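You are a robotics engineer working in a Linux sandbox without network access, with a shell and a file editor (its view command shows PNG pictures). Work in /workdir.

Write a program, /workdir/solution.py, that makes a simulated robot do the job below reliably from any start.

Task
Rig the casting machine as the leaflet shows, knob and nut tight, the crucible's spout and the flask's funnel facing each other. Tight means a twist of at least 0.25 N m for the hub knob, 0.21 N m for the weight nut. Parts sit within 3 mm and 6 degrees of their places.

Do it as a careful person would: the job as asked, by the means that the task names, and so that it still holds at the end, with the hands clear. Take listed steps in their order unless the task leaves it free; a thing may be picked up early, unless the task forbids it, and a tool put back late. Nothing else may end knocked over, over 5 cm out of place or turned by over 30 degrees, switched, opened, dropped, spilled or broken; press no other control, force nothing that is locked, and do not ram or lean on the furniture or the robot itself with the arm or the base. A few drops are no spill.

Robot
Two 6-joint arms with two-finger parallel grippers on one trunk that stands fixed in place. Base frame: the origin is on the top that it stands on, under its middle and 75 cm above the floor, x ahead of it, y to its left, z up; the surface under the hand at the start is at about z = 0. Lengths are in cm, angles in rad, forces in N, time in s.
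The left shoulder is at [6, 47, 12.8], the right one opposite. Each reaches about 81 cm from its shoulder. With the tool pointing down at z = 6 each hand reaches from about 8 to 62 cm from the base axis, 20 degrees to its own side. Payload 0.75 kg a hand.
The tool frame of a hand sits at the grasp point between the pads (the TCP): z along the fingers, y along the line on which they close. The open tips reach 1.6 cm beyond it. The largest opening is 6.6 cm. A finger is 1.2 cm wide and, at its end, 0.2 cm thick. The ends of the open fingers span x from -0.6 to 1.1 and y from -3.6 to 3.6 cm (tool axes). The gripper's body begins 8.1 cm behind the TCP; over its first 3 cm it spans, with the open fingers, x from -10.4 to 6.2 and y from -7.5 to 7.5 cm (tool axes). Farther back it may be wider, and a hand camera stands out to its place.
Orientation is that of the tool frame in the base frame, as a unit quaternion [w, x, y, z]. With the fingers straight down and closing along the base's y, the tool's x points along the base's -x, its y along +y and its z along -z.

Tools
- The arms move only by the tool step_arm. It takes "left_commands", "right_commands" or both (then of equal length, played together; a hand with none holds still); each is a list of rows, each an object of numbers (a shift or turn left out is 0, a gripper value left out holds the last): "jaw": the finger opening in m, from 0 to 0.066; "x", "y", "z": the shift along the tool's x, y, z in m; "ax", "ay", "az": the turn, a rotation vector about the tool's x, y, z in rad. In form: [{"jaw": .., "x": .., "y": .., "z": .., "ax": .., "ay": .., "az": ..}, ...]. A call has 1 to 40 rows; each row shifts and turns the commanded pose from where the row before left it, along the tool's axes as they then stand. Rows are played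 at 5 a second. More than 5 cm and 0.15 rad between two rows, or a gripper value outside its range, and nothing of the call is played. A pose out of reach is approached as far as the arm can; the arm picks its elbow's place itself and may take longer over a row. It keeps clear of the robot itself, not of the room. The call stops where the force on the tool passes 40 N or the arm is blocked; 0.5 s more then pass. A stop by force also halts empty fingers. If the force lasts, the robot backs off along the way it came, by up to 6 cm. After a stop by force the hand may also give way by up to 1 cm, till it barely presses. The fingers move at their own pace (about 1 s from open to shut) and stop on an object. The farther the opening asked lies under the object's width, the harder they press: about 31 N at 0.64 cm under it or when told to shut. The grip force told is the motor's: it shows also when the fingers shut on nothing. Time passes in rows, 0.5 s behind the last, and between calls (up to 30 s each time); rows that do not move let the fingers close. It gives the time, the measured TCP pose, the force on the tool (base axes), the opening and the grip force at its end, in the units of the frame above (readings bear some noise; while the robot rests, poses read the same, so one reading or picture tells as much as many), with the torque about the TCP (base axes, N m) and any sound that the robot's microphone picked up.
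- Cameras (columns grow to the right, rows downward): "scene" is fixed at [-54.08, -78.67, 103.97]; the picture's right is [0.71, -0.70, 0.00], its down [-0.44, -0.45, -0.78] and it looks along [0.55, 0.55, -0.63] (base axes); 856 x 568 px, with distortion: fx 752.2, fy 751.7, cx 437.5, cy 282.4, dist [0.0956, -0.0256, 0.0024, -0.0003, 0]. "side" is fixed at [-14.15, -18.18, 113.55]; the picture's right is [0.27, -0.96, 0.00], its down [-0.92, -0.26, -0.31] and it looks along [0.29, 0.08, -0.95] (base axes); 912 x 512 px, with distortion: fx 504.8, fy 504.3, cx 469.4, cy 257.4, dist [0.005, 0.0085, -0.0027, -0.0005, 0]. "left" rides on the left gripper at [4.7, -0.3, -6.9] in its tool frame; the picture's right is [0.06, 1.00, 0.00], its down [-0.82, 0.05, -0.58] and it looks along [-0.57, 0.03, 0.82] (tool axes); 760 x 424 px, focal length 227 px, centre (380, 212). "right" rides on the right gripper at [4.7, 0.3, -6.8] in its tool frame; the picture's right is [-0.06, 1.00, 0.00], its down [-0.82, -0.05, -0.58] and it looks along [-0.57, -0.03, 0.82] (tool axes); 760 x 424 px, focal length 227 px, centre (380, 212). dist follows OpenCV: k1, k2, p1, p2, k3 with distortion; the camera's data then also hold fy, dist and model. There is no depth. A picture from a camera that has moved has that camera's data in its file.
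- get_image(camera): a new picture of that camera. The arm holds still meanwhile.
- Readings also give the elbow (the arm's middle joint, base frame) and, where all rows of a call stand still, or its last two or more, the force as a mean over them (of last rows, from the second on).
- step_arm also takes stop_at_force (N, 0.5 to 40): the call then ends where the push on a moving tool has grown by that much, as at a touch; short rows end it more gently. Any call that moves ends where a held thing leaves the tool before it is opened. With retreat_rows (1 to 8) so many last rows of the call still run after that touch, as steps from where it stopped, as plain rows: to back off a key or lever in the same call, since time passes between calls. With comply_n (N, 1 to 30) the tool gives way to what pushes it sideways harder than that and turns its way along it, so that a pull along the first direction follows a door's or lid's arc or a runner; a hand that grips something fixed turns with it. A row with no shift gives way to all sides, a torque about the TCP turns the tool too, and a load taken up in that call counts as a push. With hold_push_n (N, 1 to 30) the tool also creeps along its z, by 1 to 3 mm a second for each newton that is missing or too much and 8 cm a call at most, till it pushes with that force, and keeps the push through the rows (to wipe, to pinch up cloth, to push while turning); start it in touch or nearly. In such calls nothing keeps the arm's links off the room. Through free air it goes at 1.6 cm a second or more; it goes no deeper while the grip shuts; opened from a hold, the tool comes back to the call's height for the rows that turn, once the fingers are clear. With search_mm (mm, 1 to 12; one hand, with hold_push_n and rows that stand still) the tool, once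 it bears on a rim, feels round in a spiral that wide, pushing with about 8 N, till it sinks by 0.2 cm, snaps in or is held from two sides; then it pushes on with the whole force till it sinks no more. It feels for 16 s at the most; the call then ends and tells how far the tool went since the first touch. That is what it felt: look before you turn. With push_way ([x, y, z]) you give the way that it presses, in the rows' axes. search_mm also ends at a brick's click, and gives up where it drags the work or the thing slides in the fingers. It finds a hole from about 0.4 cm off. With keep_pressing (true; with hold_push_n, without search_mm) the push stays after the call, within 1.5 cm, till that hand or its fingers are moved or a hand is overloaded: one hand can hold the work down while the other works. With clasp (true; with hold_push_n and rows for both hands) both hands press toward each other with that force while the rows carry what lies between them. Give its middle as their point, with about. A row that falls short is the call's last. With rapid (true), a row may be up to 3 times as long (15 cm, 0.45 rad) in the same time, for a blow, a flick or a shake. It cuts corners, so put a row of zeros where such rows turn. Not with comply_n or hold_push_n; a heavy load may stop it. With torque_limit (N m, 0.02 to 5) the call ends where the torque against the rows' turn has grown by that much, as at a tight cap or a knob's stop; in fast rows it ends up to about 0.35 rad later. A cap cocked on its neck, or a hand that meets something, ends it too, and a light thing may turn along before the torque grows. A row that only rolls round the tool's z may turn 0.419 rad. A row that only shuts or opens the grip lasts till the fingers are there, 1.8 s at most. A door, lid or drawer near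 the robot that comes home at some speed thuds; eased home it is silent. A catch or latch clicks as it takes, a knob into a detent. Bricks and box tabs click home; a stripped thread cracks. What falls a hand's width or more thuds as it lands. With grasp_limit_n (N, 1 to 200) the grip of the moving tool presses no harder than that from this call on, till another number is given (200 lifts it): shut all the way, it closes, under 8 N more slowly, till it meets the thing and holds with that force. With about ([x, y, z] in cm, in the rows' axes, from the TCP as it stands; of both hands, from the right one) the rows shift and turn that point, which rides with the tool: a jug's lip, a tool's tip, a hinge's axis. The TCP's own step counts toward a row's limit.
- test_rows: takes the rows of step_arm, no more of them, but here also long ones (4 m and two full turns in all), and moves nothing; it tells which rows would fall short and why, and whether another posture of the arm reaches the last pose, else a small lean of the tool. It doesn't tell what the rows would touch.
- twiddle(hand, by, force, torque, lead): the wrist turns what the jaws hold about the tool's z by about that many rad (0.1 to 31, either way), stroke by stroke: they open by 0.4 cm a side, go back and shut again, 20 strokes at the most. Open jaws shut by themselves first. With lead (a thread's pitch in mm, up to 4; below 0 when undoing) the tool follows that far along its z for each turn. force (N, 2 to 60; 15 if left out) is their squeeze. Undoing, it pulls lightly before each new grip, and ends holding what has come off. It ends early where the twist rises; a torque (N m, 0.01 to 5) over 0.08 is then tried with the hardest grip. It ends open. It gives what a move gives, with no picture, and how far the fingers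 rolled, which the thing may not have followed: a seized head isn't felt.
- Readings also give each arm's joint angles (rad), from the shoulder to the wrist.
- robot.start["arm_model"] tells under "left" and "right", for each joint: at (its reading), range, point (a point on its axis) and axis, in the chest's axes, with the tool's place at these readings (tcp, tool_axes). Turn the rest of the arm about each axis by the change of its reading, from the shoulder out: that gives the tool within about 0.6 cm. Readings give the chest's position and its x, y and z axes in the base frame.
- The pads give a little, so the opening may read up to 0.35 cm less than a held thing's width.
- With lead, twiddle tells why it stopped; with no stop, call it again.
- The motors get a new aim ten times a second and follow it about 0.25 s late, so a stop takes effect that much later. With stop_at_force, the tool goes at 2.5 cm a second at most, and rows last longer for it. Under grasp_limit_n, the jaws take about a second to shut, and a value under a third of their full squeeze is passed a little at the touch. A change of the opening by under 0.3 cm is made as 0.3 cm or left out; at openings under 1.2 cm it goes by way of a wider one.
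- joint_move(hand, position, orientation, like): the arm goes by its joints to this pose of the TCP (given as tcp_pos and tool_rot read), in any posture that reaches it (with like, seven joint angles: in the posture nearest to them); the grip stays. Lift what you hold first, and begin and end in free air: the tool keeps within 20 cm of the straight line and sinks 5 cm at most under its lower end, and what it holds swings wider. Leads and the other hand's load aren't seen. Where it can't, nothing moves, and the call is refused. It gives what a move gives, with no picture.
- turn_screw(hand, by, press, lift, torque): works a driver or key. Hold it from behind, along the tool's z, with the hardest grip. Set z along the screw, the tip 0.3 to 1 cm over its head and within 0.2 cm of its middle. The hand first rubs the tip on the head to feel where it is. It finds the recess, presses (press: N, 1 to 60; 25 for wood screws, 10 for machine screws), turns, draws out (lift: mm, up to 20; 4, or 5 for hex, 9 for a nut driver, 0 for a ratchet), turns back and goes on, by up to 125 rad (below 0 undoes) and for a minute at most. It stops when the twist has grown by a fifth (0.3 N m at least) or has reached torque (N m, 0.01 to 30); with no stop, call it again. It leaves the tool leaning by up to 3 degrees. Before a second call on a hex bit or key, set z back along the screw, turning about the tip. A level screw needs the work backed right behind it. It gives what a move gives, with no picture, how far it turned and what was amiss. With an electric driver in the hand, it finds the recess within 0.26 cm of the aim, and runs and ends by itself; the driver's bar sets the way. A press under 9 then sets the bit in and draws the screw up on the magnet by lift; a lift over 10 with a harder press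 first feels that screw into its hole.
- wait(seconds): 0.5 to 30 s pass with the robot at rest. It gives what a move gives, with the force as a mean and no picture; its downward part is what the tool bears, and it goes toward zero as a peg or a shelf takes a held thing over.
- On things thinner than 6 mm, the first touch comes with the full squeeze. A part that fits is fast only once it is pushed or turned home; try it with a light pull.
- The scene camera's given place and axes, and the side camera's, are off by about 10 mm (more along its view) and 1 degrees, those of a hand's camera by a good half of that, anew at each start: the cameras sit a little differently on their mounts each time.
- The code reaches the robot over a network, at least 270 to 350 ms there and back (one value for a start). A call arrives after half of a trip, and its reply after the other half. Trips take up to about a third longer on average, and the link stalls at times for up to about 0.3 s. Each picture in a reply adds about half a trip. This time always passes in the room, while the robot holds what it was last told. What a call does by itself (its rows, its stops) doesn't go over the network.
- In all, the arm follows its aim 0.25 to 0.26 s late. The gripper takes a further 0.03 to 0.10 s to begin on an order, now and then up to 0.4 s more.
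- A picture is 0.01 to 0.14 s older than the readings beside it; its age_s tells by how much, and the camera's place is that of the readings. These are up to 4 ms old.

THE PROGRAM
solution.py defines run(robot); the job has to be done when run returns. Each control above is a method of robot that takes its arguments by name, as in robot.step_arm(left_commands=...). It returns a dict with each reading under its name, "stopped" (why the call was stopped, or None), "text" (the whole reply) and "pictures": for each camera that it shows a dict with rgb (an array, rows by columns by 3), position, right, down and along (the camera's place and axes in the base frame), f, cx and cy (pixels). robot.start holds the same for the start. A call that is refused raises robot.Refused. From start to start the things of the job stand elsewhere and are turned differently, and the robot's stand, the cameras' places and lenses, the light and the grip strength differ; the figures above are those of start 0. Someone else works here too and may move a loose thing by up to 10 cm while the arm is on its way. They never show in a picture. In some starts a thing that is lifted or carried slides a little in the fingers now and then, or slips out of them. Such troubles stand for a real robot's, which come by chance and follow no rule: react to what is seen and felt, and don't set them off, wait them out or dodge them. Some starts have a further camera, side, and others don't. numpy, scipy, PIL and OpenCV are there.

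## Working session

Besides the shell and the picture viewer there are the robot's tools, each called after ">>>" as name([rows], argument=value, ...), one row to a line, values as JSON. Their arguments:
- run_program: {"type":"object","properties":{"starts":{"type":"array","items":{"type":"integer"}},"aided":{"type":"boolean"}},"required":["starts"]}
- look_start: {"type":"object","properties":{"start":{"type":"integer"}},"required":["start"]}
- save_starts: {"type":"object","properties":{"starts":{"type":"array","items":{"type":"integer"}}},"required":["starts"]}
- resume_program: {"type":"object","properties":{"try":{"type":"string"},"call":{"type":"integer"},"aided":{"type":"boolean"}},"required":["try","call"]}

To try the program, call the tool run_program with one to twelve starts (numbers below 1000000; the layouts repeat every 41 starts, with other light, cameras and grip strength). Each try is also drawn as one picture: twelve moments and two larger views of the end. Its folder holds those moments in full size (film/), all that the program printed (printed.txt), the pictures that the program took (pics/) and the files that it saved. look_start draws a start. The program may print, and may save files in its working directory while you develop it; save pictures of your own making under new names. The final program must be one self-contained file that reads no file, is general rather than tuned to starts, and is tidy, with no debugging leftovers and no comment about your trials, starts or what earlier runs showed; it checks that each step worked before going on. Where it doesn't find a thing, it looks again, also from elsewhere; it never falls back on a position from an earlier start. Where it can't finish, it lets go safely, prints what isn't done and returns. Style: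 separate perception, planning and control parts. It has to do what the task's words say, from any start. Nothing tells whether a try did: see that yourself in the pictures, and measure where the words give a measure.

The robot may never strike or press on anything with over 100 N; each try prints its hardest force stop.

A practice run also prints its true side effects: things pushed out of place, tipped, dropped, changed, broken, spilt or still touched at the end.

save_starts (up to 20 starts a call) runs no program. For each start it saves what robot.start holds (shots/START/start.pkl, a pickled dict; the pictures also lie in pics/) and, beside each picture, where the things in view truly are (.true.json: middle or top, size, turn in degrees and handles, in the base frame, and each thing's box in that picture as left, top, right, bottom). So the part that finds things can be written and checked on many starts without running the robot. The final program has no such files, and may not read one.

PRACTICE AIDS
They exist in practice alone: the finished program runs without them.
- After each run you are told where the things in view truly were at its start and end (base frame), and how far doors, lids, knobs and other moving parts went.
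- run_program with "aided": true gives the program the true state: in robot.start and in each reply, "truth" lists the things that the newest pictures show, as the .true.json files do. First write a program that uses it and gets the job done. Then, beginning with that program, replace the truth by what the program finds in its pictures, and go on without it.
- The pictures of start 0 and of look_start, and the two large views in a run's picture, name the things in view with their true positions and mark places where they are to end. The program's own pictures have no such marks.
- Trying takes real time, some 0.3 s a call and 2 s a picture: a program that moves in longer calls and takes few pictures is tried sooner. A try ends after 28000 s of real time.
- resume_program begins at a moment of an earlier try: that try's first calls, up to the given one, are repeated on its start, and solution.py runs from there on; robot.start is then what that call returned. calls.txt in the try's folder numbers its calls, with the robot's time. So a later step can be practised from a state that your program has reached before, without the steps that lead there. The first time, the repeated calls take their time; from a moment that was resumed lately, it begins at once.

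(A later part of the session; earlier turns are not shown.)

```bash
cd /workdir && cat src/l_plan.py
```

```text
# ======================================================================================
# Planning
# ======================================================================================

TURNS = np.arange(24) * np.pi / 12
PITCHES, ROLLS = np.radians([(pitch, roll) for roll in (0, -7, 7, -14, 14) for pitch in (0, -15, 15, -28, 28, -37, 37, -44, 44)]
                            + [(way * pitch, 0) for pitch in (60, 75, 90, 112, 134) for way in (-1, 1)]).T
UNROLLED = np.argmax(PITCHES == PITCHES[:, None], axis=1)
UNFIT = 1e3
LENS = np.array([4.7, 0, -6.9, 1])


def least(costs):
    return tuple(map(int, np.unravel_index(np.argmin(costs), costs.shape)))


class Grip:
    """The ways to hold a kind of part: a table of tool poses in its frame, by lean and by turn.

    The pads meet the part at the point at, with the tips staying at the height floor or over it.
    They lie square on it at the given turns (in steps of TURNS, and opposite to them) and with no
    roll; at the turns askew, or rolled by up to roll, they hold it well enough to set it down
    elsewhere. From standoff farther back the tips are clear of it. It can be stood upright by a
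    hand that leans by up to flattest; let go of while it leans by up to sway, it falls upright.
    """

    def __init__(self, kind, at, floor, width, turns=range(12), askew=(), roll=0.0, standoff=2.5, squeeze=200, flattest=0.768, sway=0.6):
        self.kind, self.at, self.width, self.standoff, self.squeeze = kind, np.array(at, float), width, standoff, squeeze
        self.opening, self.flattest, self.sway, self.steep = min(width + 1.2, 6.6), flattest, sway, abs(PITCHES) > flattest + 0.1
        self.poses = np.array([[pose(self.at, turn(angle * Z)) @ grasp for angle in TURNS]
                               for grasp in map(self.grasp, PITCHES, ROLLS, itertools.repeat(self.at[2] - floor))])
        self.costs = np.add.outer(np.where(abs(ROLLS) > roll, UNFIT, 25 * abs(ROLLS)),
                                  [0 if i % 12 in turns else 7 if i % 12 in askew else UNFIT for i in range(len(TURNS))])
        usable = self.costs < UNFIT
        self.costs[usable] += UNFIT * (HAND.clearance(lifted(self.poses[usable], 50), cKDTree(kind.shape.skin + 50 * Z)) < 0.6)
        self.square = self.costs == 0

    def grasp(self, pitch, roll, depth):
        slant = abs(np.sin(roll)) / 2
        depth = max(depth - 0.53 * abs(np.sin(pitch)) - self.opening * slant, self.width * slant - 0.15)
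        inset = np.clip(depth / np.cos(pitch), 0.2, 1.6)
        inset, rise = (inset, max(0.0, inset * np.cos(pitch) - depth)) if abs(pitch) < 0.9 else (0.4, 0.0)
        return pose(rise * Z, FINGERS_DOWN @ turn(roll * X) @ turn(pitch * Y)) @ pose([-PAD, 0, inset - 1.6])

    def nearest(self, hold, among=True):
        """The way of holding that is most like a hold (the part's pose in the tool's frame)."""
        return least(np.where(among, -np.einsum("...ij,ji", self.poses[..., :3, :3], hold[:3, :3]), UNFIT))

    def squared(self, hold):
        """A hold as it is once the pads have turned the part square to them and drawn it to their middle."""
        across = hold[:3, :3] @ self.poses[self.nearest(hold, self.square)][:3, 1]
        contact = apply(hold, self.at)
        return pose(contact * [1, 0, 1], turn(swing(across, Y))) @ pose(-contact) @ hold


GRIPS = {grip.kind: grip for grip in (
    Grip(BAR, (BAR_BALANCE, 0, 0.7), 0.2, 3.6, turns=[0], roll=0.25),
    Grip(WASHER, (0, 0, 0.5), 0.2, 3.0),
    Grip(KNOB, (0, 0, 1.5), 0.35, 4.0, standoff=3.0),
    Grip(WEIGHT, (0, 0, 0.8), 0.3, 4.6),
    Grip(NUT, (0, 0, 1.1), 0.25, 3.0),
    Grip(CARRIAGE, (0, 0, 0.6), 0.2, 4.8, turns=[0, 6], askew=[1, 5, 7, 11], standoff=2.8),
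    Grip(CRADLE, (0, 0, 1.6), 0.6, 5.2, turns=[0], askew=[1, 11], roll=0.25, standoff=3.2),
    Grip(FLASK, (0, 0, 0), -0.6, 5.0, turns=[0], roll=0.25, standoff=4.2),
    Grip(CRUCIBLE, (0, 0, 3.65), 2.5, 4.85, turns=[0, 1, 2, 10, 11], askew=[3, 9], roll=0.13, squeeze=15),
    Grip(ROD, (0, 0, 9.2), 8.3, 1.4, standoff=2.8, flattest=1.05, sway=0.05))}


class Step:
    """One step of the leaflet: a part goes down to a place on its carrier, and meets it entry above that.

    twist is the torque that makes it tight, nose the angle by which its hole has to lead on the way
    down lest it lock, and rock the angle by which it is rocked where it sticks. play is the nudge by
    which it can still be moved once it is down, as much as takes it 1 cm; short tells how far short of
    its place it is brought there. slack and skew tell how far off it may seem to rest.
    """

    def __init__(self, kind, carrier, place, entry, twist=0.0, nose=0.0, rock=0.06, play=None, short=0.0, slack=0.28, skew=0.09):
        self.kind, self.carrier, self.place, self.entry = kind, carrier, np.array(place, float), entry
        self.twist, self.nose, self.rock, self.play, self.short = twist, nose, rock, play, short
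        self.slack, self.skew = slack, skew if kind.period else 0.2
        self.period = 2 * np.pi if kind is FLASK else kind.period
        self.ways = GRIPS[kind].square & (PITCHES == 0 if twist else ~GRIPS[kind].steep)[:, None]

    def target(self, carrier, angle=0.0):
        return carrier @ pose(self.place, turn(angle * Z))


def on_spindle(kind, z, **more):
    return Step(kind, BASE, (0, 0, z), SPINDLE_TOP - z, **more)


def on_stud(kind, z, **more):
    return Step(kind, BAR, (STUD, 0, z), STUD_TOP - z, **more)


STEPS = [on_spindle(BAR, HUB_TOP, nose=0.008, rock=0.036, play=np.eye(6)[5] / CRADLE_AT, slack=0.42),
         on_spindle(WASHER, HUB_TOP + BAR_THICKNESS),
         on_spindle(KNOB, HUB_TOP + BAR_THICKNESS + 0.8, twist=0.25),
         *(on_stud(WEIGHT, BAR_THICKNESS + 1.4 * i) for i in range(WEIGHT.count)),
         on_stud(NUT, BAR_THICKNESS + 1.4 * WEIGHT.count, twist=0.21),
         Step(CARRIAGE, BAR, (CARRIAGE_AT, 0, BAR_THICKNESS), 0.8),
         Step(CRADLE, BAR, (CRADLE_AT, 0, BAR_THICKNESS), 0.8),
         Step(FLASK, BAR, (CRADLE_AT, 0, BAR_THICKNESS + 3.65), 0.5, play=np.eye(6)[0], short=1.3, slack=0.24),
         Step(CRUCIBLE, BAR, (CARRIAGE_AT, 0, BAR_THICKNESS + 0.9), 0.9, slack=0.22, skew=0.065),
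         Step(ROD, BASE, (*SOCKET, 0.8), SOCKET_TOP - 0.8)]


def shortfall(gap, wanted):
    return np.maximum(wanted - gap, 0)


def grasp_costs(kins, grip, tools, obstacles, rise, wanted=True):
    """How awkward it is for each arm to hold a part at the wanted tool poses, to let go and to lift it by rise."""
    stages = tools, backed(tools, grip.standoff), lifted(tools, rise)
    leeway = np.array([np.min([kin.leeway(stage) for stage in stages], axis=0) for kin in kins])
    costs = np.where(wanted & (leeway > 0.1) & (tools[..., 2, 2] < -np.cos(grip.flattest + 0.22)), shortfall(leeway, 2.0), UNFIT)
    chosen = costs.min(axis=0) < UNFIT
    if chosen.any():
        tips, body = (np.min([shape.clearance(stage[chosen], obstacles) for stage in stages], axis=0)
                      for shape in (finger_sweep(grip.width, grip.opening), HAND))
        costs[:, chosen] += 2 * shortfall(tips, 0.5) + 40 * shortfall(tips, 0.08) + 2 * shortfall(body, 1.6) + 15 * shortfall(body, 0.5)
    return costs + 2 * np.arccos(np.clip(-tools[..., 2, 2], -1, 1)) ** 2


def by_turn(costs):
    """A table of grasp costs as it would be with the part turned by each of TURNS."""
    return np.array([np.roll(costs, -k, axis=2) for k in range(len(TURNS))])


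def hidden_from(cameras, spots, bodies):
    """For each of the cameras, the share of the spots that the bodies hide from it."""
    return np.mean([np.any([shape.hides(apply(inverse(where), spot), apply(inverse(where), cameras)) for shape, where in bodies], axis=0)
                    for spot in spots], axis=0)


def blindness(step, target, bodies):
    """For each way of holding, the share of a step's entry that the hand's camera cannot see; the stop rod's own head may hide it."""
    grip, hover = GRIPS[step.kind], lifted(target, step.entry + 0.6)
    tools = hover @ grip.poses
    lenses = (tools @ LENS)[..., :3]
    hidden = hidden_from(lenses.reshape(-1, 3), hover[:3, 3] + lattice((0.7, 0.7, 0), 0.7), bodies).reshape(lenses.shape[:2])
    sight = unit(hover[:3, 3] - lenses)
    if step.kind is ROD:
        hidden += 5 * shortfall(np.linalg.norm(sight - unit(apply(hover, grip.at) - lenses), axis=-1), 0.2)
    return np.where(np.sum(sight * tools[..., :3, 0], axis=-1) > 0.03, 2.0, hidden)


def mount_costs(kins, step, target, obstacles, bodies):
    """grasp_costs at a step's place, each way of holding taking the best of the turns at which the part fits there.

    Also gives that turn. The casting arm comes square to the pads by itself, however they were rolled.
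    """
    grip = GRIPS[step.kind]
    costs = grasp_costs(kins, grip, target @ grip.poses, obstacles, step.entry + 2.0, step.ways) + (abs(np.sign(PITCHES)) + 4 * PITCHES ** 2)[:, None]
    costs += 12 * blindness(step, target, bodies)
    if step.twist:
        costs += np.array([0.3 * shortfall(kin.wrist_angles(target @ grip.poses)[1], 0) for kin in kins])
    if step.kind is BAR:
        costs = costs[:, UNROLLED]
    stride = max(1, round(step.period / TURNS[1]))
    options = by_turn(costs)[::stride]
    return options.min(axis=0), TURNS[::stride][options.argmin(axis=0)]


class Move:
    """One carry: an arm takes a thing in one way (lean, turn), and mounts it at an angle or sets it down at a spot."""

    def __init__(self, cost, thing, choice, angle=None, spot=None):
        self.cost, self.thing, self.choice, self.angle, self.spot = cost, thing, choice, angle, spot
        self.arm, self.way = choice[0], choice[1:]


def cheapest(moves):
    return min(moves, key=lambda move: move.cost)


class Planner:
    """Chooses which arm carries which part where.

    It keeps the setbacks that ways of taking a part have met, how often parts were set down, and the spots where that failed.
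    """

    RELAY = 4.0

    def __init__(self, scene):
        self.scene, self.setbacks, self.relays, self.shunned = scene, {}, collections.Counter(), []

    @property
    def kins(self):
        return [eye.kin for eye in self.scene.eyes]

    def pending(self, kind=None):
        return [step for step in STEPS if step not in self.scene.mounted and kind in (None, step.kind)]

    def target(self, step, angle=0.0):
        bar = self.scene.mounted.get(STEPS[0])
        carrier = self.scene.base.pose if step.carrier is BASE else bar.pose if bar else self.target(STEPS[0])
        return step.target(carrier, angle)

    def future(self, until=None):
        """The bodies that will have been mounted before a step, or at the end."""
        return [(step.kind.shape, self.target(step)) for step in itertools.takewhile(lambda step: step is not until, self.pending())]

    def turn_at(self, step, where, period):
        """The turn of a part at where against a step's place, to the nearest period."""
        angle = heading((inverse(self.target(step)) @ where)[:3, 0])
        return period * round(angle / period) if period else angle

    def place_for(self, step, thing):
        """A step's place, turned so that it looks the same and comes nearest to how a thing lies."""
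        return self.target(step, self.turn_at(step, thing.pose, thing.kind.period))

    def offset(self, step, where):
        """How far a part at where lies from a step's place."""
        return difference(where, self.target(step, self.turn_at(step, where, step.period)))

    def uppermost(self):
        """The steps done on whose parts no other lies."""
        done = [step for step in STEPS if step in self.scene.mounted]
        return [step for i, step in enumerate(done)
                if all(np.linalg.norm((self.target(step) - self.target(later))[:2, 3]) > 1.5 for later in done[i + 1:])]

    def guided(self, step, where):
        """Whether a part at where has entered a step's place, and only has to go home."""
        off = self.offset(step, where)
        return (np.hypot(*off[:2]) < 0.3 + step.short / 2 and -0.3 < off[2] < step.entry - 0.1
                and np.hypot(*off[3:5]) < 0.15 and abs(off[5]) < (0.6 if step.kind is BAR else 0.12))

    def seated(self, step, where):
        off = self.offset(step, where)
        return np.linalg.norm(off[:3]) < step.slack and np.linalg.norm(off[3:]) < step.skew

    def rise(self, thing):
        """How far a thing has to be lifted to be free."""
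        return max([3.0] + [self.target(step)[2, 3] + step.entry + 1.5 - thing.pose[2, 3] for step in STEPS
                            if np.linalg.norm((self.target(step) - thing.pose)[:2, 3]) < 1.5])

    def search_points(self, kind, around):
        """Where to look for a thing, one point after the other: around a point first, if one is given, and then all over.

        What is glimpsed meanwhile is followed up at once.
        """
        def worth_a_look(point):
            return (-8 < point[0] < 68 and abs(point[1]) < 62 and all(np.linalg.norm(point - other) > 2.5 for other in visited)
                    and all(np.linalg.norm(point - thing.core) > 1.5 for thing in self.scene.things))

        grid, visited = [np.array([x, y, 6.0]) for x in (16, 35, 54) for y in (-36, -12, 12, 36)] + [np.array([2, y, 3.0]) for y in (-22, 22)], []
        if around is None:
            sweep = [*filter(worth_a_look, self.scene.leads()), *grid]
        else:
            sweep = [np.r_[around[:2], 6], *sorted(grid, key=lambda point: np.linalg.norm(point - around))]
        for point in sweep:
            for _ in range(2):
                glimpses = [glimpse for glimpse in self.scene.glimpses[kind] if glimpse[0] > 0.27 and worth_a_look(glimpse[1])]
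                if glimpses:
                    visited.append(max(glimpses, key=lambda glimpse: glimpse[0])[1])
                    yield visited[-1]
            yield point

    def note_setback(self, move):
        """Makes the ways of taking a thing that are like a failed one dearer."""
        likeness = np.outer(np.exp(-np.hypot(PITCHES - PITCHES[move.way[0]], ROLLS - ROLLS[move.way[0]]) / 0.3),
                            np.exp(-abs(wrap(TURNS - TURNS[move.way[1]])) / 0.5))
        self.setbacks.setdefault(move.thing.kind, np.zeros((len(self.kins), *likeness.shape)))[move.arm] += (3 + 0.15 * move.cost) * likeness

    def pick_costs(self, thing, gone=(), more=()):
        """grasp_costs where a thing lies, with some other things gone and more bodies there."""
        grip, gone = GRIPS[thing.kind], [thing, *gone]
        tools = thing.pose @ grip.poses
        costs = grasp_costs(self.kins, grip, tools, self.scene.obstacles(gone, more), self.rise(thing), grip.costs < UNFIT)
        over = [apply(other.pose, other.shape.skin) for other in self.scene.loose() if other not in gone]
        over += [apply(where, shape.skin) for shape, where in more] + [[-9 * Z]]
        lift = thing.shape.clearance(np.array([lifted(thing.pose, by) for by in (1, 2, 3)]), cKDTree(np.vstack(over))).min()
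        outlook = unit((tools @ LENS)[..., :3] - apply(thing.pose, grip.at))[..., 2]
        tips = np.array([(x, way * grip.opening / 2, 1.6, 1) for x in (-0.15, 0.9) for way in (-1, 1)])
        height = (tools @ tips.T)[..., 2, :].min(axis=-1) - thing.pose[2, 3] - thing.shape.lowest(thing.pose[:3, :3])
        return (costs + grip.costs + self.setbacks.get(thing.kind, 0) + 15 * (lift < -0.25) + 15 * shortfall(outlook, 0.55)
                + 40 * shortfall(height, 0.05))

    def mount_costs(self, step, thing):
        """mount_costs for a thing as they will be when its step comes."""
        future = self.future(step)
        earlier = [other for other in self.scene.loose() if other is thing or self.order(other) < STEPS.index(step)]
        return mount_costs(self.kins, step, self.target(step), self.scene.obstacles(earlier, future), self.scene.bodies(earlier) + future)

    def order(self, thing):
        """The number of the last step that may take a thing."""
        return max(i for i, step in enumerate(STEPS) if step.kind is thing.kind)

    def choose(self, step):
        """The next carry on the way to a step."""
        moves = []
        for thing in self.scene.loose(step.kind):
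            picks, (mounts, angles) = self.pick_costs(thing), self.mount_costs(step, thing)
            if self.guided(step, thing.pose):
                angle = self.turn_at(step, thing.pose, step.period)
                choice = least(picks + UNFIT * ~step.ways + mounts * (step.kind is BAR))
                return Move(picks[choice], thing, choice, angle=angle)
            choice = least(picks + mounts)
            moves.append(Move((picks + mounts)[choice], thing, choice, angle=angles[choice]))
            if moves[-1].cost > picks.min() + mounts.min() + self.RELAY:
                moves.append(self.relay(thing, picks, mounts))
        return step is STEPS[0] and self.rescue() or self.unblocked(cheapest(moves))

    def rescue(self):
        """A carry that takes a part from where the rigged machine would stand in the hand's way, if there is one."""
        for thing in self.scene.loose():
            earlier = [other for other in self.scene.loose() if self.order(other) < self.order(thing)]
            then = self.pick_costs(thing, earlier, self.future(STEPS[self.order(thing)])).min()
            if then > self.RELAY and then > self.pick_costs(thing, earlier).min() + self.RELAY:
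                move = self.unblocked(self.aside(thing))
                D("  rescue", thing.kind.name, "%.1f %.1f" % (then, move.cost), move.thing.kind.name)
                if move.cost < then:
                    return move
        return None

    def unblocked(self, move, depth=2):
        """A move, or one that first takes away a part that hinders it."""
        thing, moves = move.thing, [move]
        near = [other for other in self.scene.loose() if other is not thing
                and np.linalg.norm(other.middle - thing.middle) < other.shape.ball[1] + thing.shape.ball[1] + 8]
        if depth and move.cost > self.RELAY and near:
            hindered, free = self.pick_costs(thing).min(), self.pick_costs(thing, near).min()
            for other in near if hindered > free + self.RELAY else ():
                gain = max(hindered - self.pick_costs(thing, [other]).min(),
                           0.5 * (self.pick_costs(thing, set(near) - {other}).min() - free))
                if gain > self.RELAY:
                    moves.append(self.unblocked(self.aside(other, away=[thing.core]), depth - 1))
                    moves[-1].cost += move.cost - gain
        return cheapest(moves)

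    def aside(self, thing, picks=None, away=()):
        """The best carry of a thing to a free spot, from where it can be mounted later, and far away from some points."""
        mounts = self.mount_costs(self.pending(thing.kind)[0], thing)[0]
        return self.relay(thing, self.pick_costs(thing) if picks is None else picks, mounts - mounts.min(), away)

    def resting_place(self, arm, thing, hold):
        """A free spot for what an arm holds."""
        picks = np.full((len(self.kins), *GRIPS[thing.kind].costs.shape), UNFIT)
        picks[arm][GRIPS[thing.kind].nearest(hold)] = 0
        return self.aside(thing, picks).spot

    def spots(self, thing, obstacles, arms, away):
        """Free spots on the table for a thing, within reach of the given arms; the handiest first."""
        top = cv2.erode(self.scene.top.astype(np.uint8), np.ones((25, 25))) > 0
        spots = np.pad(Plan.SPOTS[::5, ::5][top[::5, ::5]], ((0, 0), (0, 1)))
        room = cKDTree(obstacles.data[:, :2]).query(spots[:, :2])[0] - thing.kind.patch[1] / 2
        tools = np.array([[tool_pose(spot + 5 * Z, heading(spot - kin.shoulder)) for spot in spots] for kin in self.kins])
        leeway = np.min([self.kins[arm].leeway(tools[arm]) for arm in arms], axis=0)
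        costs = (shortfall(room, 7) + 10 * shortfall(room, 2.5) + 2 * shortfall(leeway, 4) + 0.3 * shortfall(spots[:, 0], 18)
                 + 0.02 * np.linalg.norm(spots - thing.core, axis=1)
                 + sum(shortfall(np.linalg.norm(spots - spot, axis=1), 12) for spot in self.shunned)
                 + sum(shortfall(np.linalg.norm(spots - point, axis=1), 25) for point in away))
        for _ in range(6):
            yield spots[np.argmin(costs)]
            costs[np.linalg.norm(spots - spots[np.argmin(costs)], axis=1) < 5] = np.inf

    def relay(self, thing, picks, onward, away=()):
        """The best carry to a free spot, given the costs of the picks here and of what follows a pick there."""
        grip, obstacles, moves = GRIPS[thing.kind], self.scene.obstacles([thing], self.future()), []
        level = pose(-grip.at * [1, 1, 0] - thing.shape.lowest(np.eye(3)) * Z)
        toll = self.RELAY + 2 * (self.relays[thing.kind] // thing.kind.count) ** 2 + 60 * shortfall(grip.sway, 0.4)
        leans = np.any(picks < picks.min() + 3, axis=(0, 2)) | np.any(onward < onward.min() + 3, axis=(0, 2))
        for spot in self.spots(thing, obstacles, {least(picks)[0], least(onward)[0]}, away):
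            places = np.array([pose(spot, turn(angle * Z)) @ level for angle in TURNS])
            there = by_turn(grasp_costs(self.kins, grip, places[0] @ grip.poses, obstacles, 3.0, leans[:, None]))
            room = thing.shape.clearance(lifted(places, 1.5), obstacles)
            first, second = picks + there, (there + onward).min(axis=(1, 2, 3)) + 20 * shortfall(room, 1.4)
            k = np.argmin(first.min(axis=(1, 2, 3)) + second)
            moves.append(Move(first[k].min() + second[k] + toll, thing, least(first[k]), spot=places[k]))
        return cheapest(moves + list(self.rightings(thing, picks, obstacles, away)))

    def rightings(self, thing, picks, obstacles, away):
        """Carries that stand a toppled thing on a free spot: near enough upright to fall so, or else on its side and handily turned."""
        grip = GRIPS[thing.kind]
        uprighting = abs(PITCHES) < grip.flattest + grip.sway
        for lean in np.flatnonzero(grip.steep & (picks.min(axis=(0, 2)) < UNFIT)):
            (arm, way), pitch = least(picks[:, lean]), PITCHES[lean]
            left = abs(pitch) - grip.flattest if uprighting[lean] else np.pi / 2
            rotation = turn(np.sign(pitch) * -left * Y) @ turn(-TURNS[way] * Z)
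            level = pose(-rotation @ grip.at * [1, 1, 0] - thing.shape.lowest(rotation) * Z, rotation)
            spot = next(self.spots(thing, obstacles, [arm], away))
            places = np.array([pose(spot, turn(angle * Z)) @ level for angle in TURNS])
            there = grasp_costs(self.kins, grip, places @ grip.poses[lean, way], obstacles, 3.0)[arm]
            if not uprighting[lean]:
                there += grasp_costs(self.kins, grip, places[:, None] @ grip.poses[uprighting, way], obstacles, 3.0).min(axis=(0, 2))
            yield Move(picks[arm, lean, way] + there.min() + self.RELAY * (2 + 2 * left), thing, (arm, lean, way), spot=places[there.argmin()])


def viewpoints(eye, point, obstacles, bodies, toward=None):
    """Tool poses from which the hand camera sees a point from nearby and past the bodies, the best first.

    With toward they see either end of a flask that lies that way, at a slant.
    """
    ahead = (7, 10) if toward is not None else (-1, 4)
    stands = np.array([tool_pose([-by, side, up], 0) for by in ahead for side in (-8, 0, 8) for up in (7, 11, 16)])
    tools = np.zeros((0, 4, 4))
    for nod in (0, 0.5, 0.9):
        if len(tools) < 30:
            more = np.concatenate([pose(point, turn(yaw * Z) @ turn(nod * Y)) @ stands for yaw in TURNS])
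            tools = np.concatenate([tools, more[eye.kin.leeway(more) > 0.5]])
    if not len(tools):
        return []
    room = np.min([shape.clearance(tools, obstacles) for shape in (HAND, finger_sweep(0.0, 7.0))], axis=0)
    cameras = (tools @ eye.mount)[:, :3, 3]
    seen = np.einsum("ni,nij->nj", unit(point - cameras), tools[:, :3, :3])
    behind_fingers = (np.arctan2(-seen[:, 0], seen[:, 2]) > 0.4) & (abs(seen[:, 1]) > 0.1)
    useful = (room > 2.5) & ~behind_fingers
    costs = 0.1 * np.linalg.norm(cameras - point, axis=1)
    if toward is None:
        costs += 2 * hidden_from(cameras, [point], bodies)
    else:
        slant = unit(cameras - point) @ toward
        ends = [hidden_from(cameras, point + way * FLASK_END * toward + [-1.2 * Z, Z], bodies) for way in (1, -1)]
        costs += 8 * shortfall(abs(slant), 0.65) + 3 * np.where(slant > 0, *ends)
        useful &= abs(slant) > 0.48
    return [tools[i] for i in np.argsort(costs) if useful[i]]


def pulled_in(kin, tool, safe):
    """A pose near tool that the arm reaches about as well as the pose safe.

    It is drawn toward or pushed away from the shoulder for that, and if need be toward safe.
    """
    margin = min(0.5, kin.leeway(safe))
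    for share in (0, 0.3, 0.6):
        near = shifted(tool, share * (safe - tool)[:3, 3])
        out = kin.wrist(near) - kin.shoulder
        fence = min(kin.fences, key=lambda normal: out @ normal)
        near = shifted(near, shortfall(out @ fence, margin + 0.1) * fence)
        out = unit((out - fence * (out @ fence) * (out @ fence < 3)) * [1, 1, 0])
        options = np.array([shifted(near, by * out) for by in sorted(np.arange(-25, 15, 0.5), key=abs)])
        options = options[kin.leeway(options) >= margin]
        if len(options):
            return options[0]
    return safe


def detours(kin, start, goal):
    """Lists of poses to pass on the way from start to goal, with the height that they keep; the shortest first.

    The wider ones pass a stop at a radius from the shoulder, after one share of the way and another share of the turn.
    """
    yield [], 0
    plain = itertools.product((0, 5, 10), (12, 16, 20, 24, 28), (None, 40, 30), [0.5], [0.5])
    for back, height, radius, gone, turned in [*plain, *itertools.product([0], (16, 24), (42, 32), (0, 0.5, 1), (0, 0.5, 1))]:
        first = pulled_in(kin, backed(start, back), start)
        stops = [pulled_in(kin, lifted(end, max(height - end[2, 3], 0)), end) for end in (first, goal)]
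        if radius:
            line = [stops[0], *kin.path(*stops, 3.0, 0.1)]
            middle = pose(line[round(gone * (len(line) - 1))][:3, 3], line[round(turned * (len(line) - 1))][:3, :3])
            out = (kin.wrist(middle) - kin.shoulder) * [1, 1, 0]
            stops.insert(1, shifted(middle, radius * unit(out) - out))
        yield [first, *stops], height


def route(kin, start, goal, obstacles, gap, load=None):
    """The best of some ways between two poses that keep the hand and its load (shape, pose) clear; None if all would touch."""
    bodies = [(HAND, np.eye(4)), (finger_sweep(0.0, float(np.ceil(gap))), np.eye(4))] + ([load] if load else [])

    def room(poses):
        return np.min([shape.clearance(poses @ local, obstacles) for shape, local in bodies], axis=0)

    wanted = min(2.5, *(room(np.array([start, goal])) - 0.05))
    best, best_cost = None, np.inf
    for stops, height in detours(kin, start, goal):
        toll = 0.02 * height * bool(load)
        if toll > best_cost - 0.1:
            continue
        legs = zip([start] + stops, stops + [goal])
        poses = np.array([t for a, b in legs if np.abs(a - b).max() > 1e-3 for t in kin.path(a, b, 2.5, 0.105)] or [goal])
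        strain = shortfall(kin.leeway(poses), min(0, kin.leeway(start))).max()
        if strain < 0.4:
            ends = np.min([np.linalg.norm(poses[:, :3, 3] - end[:3, 3], axis=1) for end in (start, goal)], axis=0)
            gaps = room(poses)
            cost = shortfall(gaps, np.minimum(wanted + 0.25 * ends, 2.5)).max() + 5 * strain + toll
            if cost < best_cost - 0.1 and gaps.min() > min(wanted - 0.3, 0.3):
                best, best_cost = poses, cost
    D("route %.2f" % best_cost, None if best is None else len(best), goal[:3, 3])
    return best
```

```bash
cd /workdir && grep -nE '^.{131,}$' src/*.py | grep -vE ':\s*D\(' 
```

```text
src/f_find.py:60:        return [turn((yaw + end) * Z) @ turn(way * lean * X) for end in (0, np.pi) for lean in tilts for way in {1, -1 if lean else 1}]
src/g_track.py:12:    others, lean = scene.bodies(but=[thing], near=thing.middle), 0.1 if 0.02 < tilt(thing.pose) and abs(thing.pose[2, 2]) > 0.15 else 0.01
src/g_track.py:60:        matches = adjust([shot], frame, [], (9, 5, 3, 2), [thing for thing in scene.things if thing not in frame and thing.may_show_in(shot)])
src/g_track.py:61:        support = sum(match.support(thing.pose) * match.count for thing, match in matches) / max(sum(m.count for _, m in matches), 60)
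src/l_plan.py:29:    def __init__(self, kind, at, floor, width, turns=range(12), askew=(), roll=0.0, standoff=2.5, squeeze=200, flattest=0.768, sway=0.6):
src/l_plan.py:124:        costs[:, chosen] += 2 * shortfall(tips, 0.5) + 40 * shortfall(tips, 0.08) + 2 * shortfall(body, 1.6) + 15 * shortfall(body, 0.5)
src/l_plan.py:135:    return np.mean([np.any([shape.hides(apply(inverse(where), spot), apply(inverse(where), cameras)) for shape, where in bodies], axis=0)
src/l_plan.py:140:    """For each way of holding, the share of a step's entry that the hand's camera cannot see; the stop rod's own head may hide it."""
src/l_plan.py:157:    costs = grasp_costs(kins, grip, target @ grip.poses, obstacles, step.entry + 2.0, step.ways) + (abs(np.sign(PITCHES)) + 4 * PITCHES ** 2)[:, None]
src/l_plan.py:205:        return [(step.kind.shape, self.target(step)) for step in itertools.takewhile(lambda step: step is not until, self.pending())]
src/l_plan.py:250:        grid, visited = [np.array([x, y, 6.0]) for x in (16, 35, 54) for y in (-36, -12, 12, 36)] + [np.array([2, y, 3.0]) for y in (-22, 22)], []
src/l_plan.py:267:        self.setbacks.setdefault(move.thing.kind, np.zeros((len(self.kins), *likeness.shape)))[move.arm] += (3 + 0.15 * move.cost) * likeness
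src/l_plan.py:287:        return mount_costs(self.kins, step, self.target(step), self.scene.obstacles(earlier, future), self.scene.bodies(earlier) + future)
src/l_plan.py:377:        """Carries that stand a toppled thing on a free spot: near enough upright to fall so, or else on its side and handily turned."""
src/l_plan.py:389:                there += grasp_costs(self.kins, grip, places[:, None] @ grip.poses[uprighting, way], obstacles, 3.0).min(axis=(0, 2))
src/l_plan.py:390:            yield Move(picks[arm, lean, way] + there.min() + self.RELAY * (2 + 2 * left), thing, (arm, lean, way), spot=places[there.argmin()])
src/q_hand.py:181:            poses = [self.carry(nudged(place, np.r_[0, 0, -down, lean * min(phase, 1) * np.array([np.cos(phase), way * np.sin(phase)]), 0]))
src/q_hand.py:261:            return target() @ pose(rotation=turn(heading(self.tool[:3, 0]) * Z - heading(place[:3, 0]) * Z)) @ inverse(target()) @ place
```

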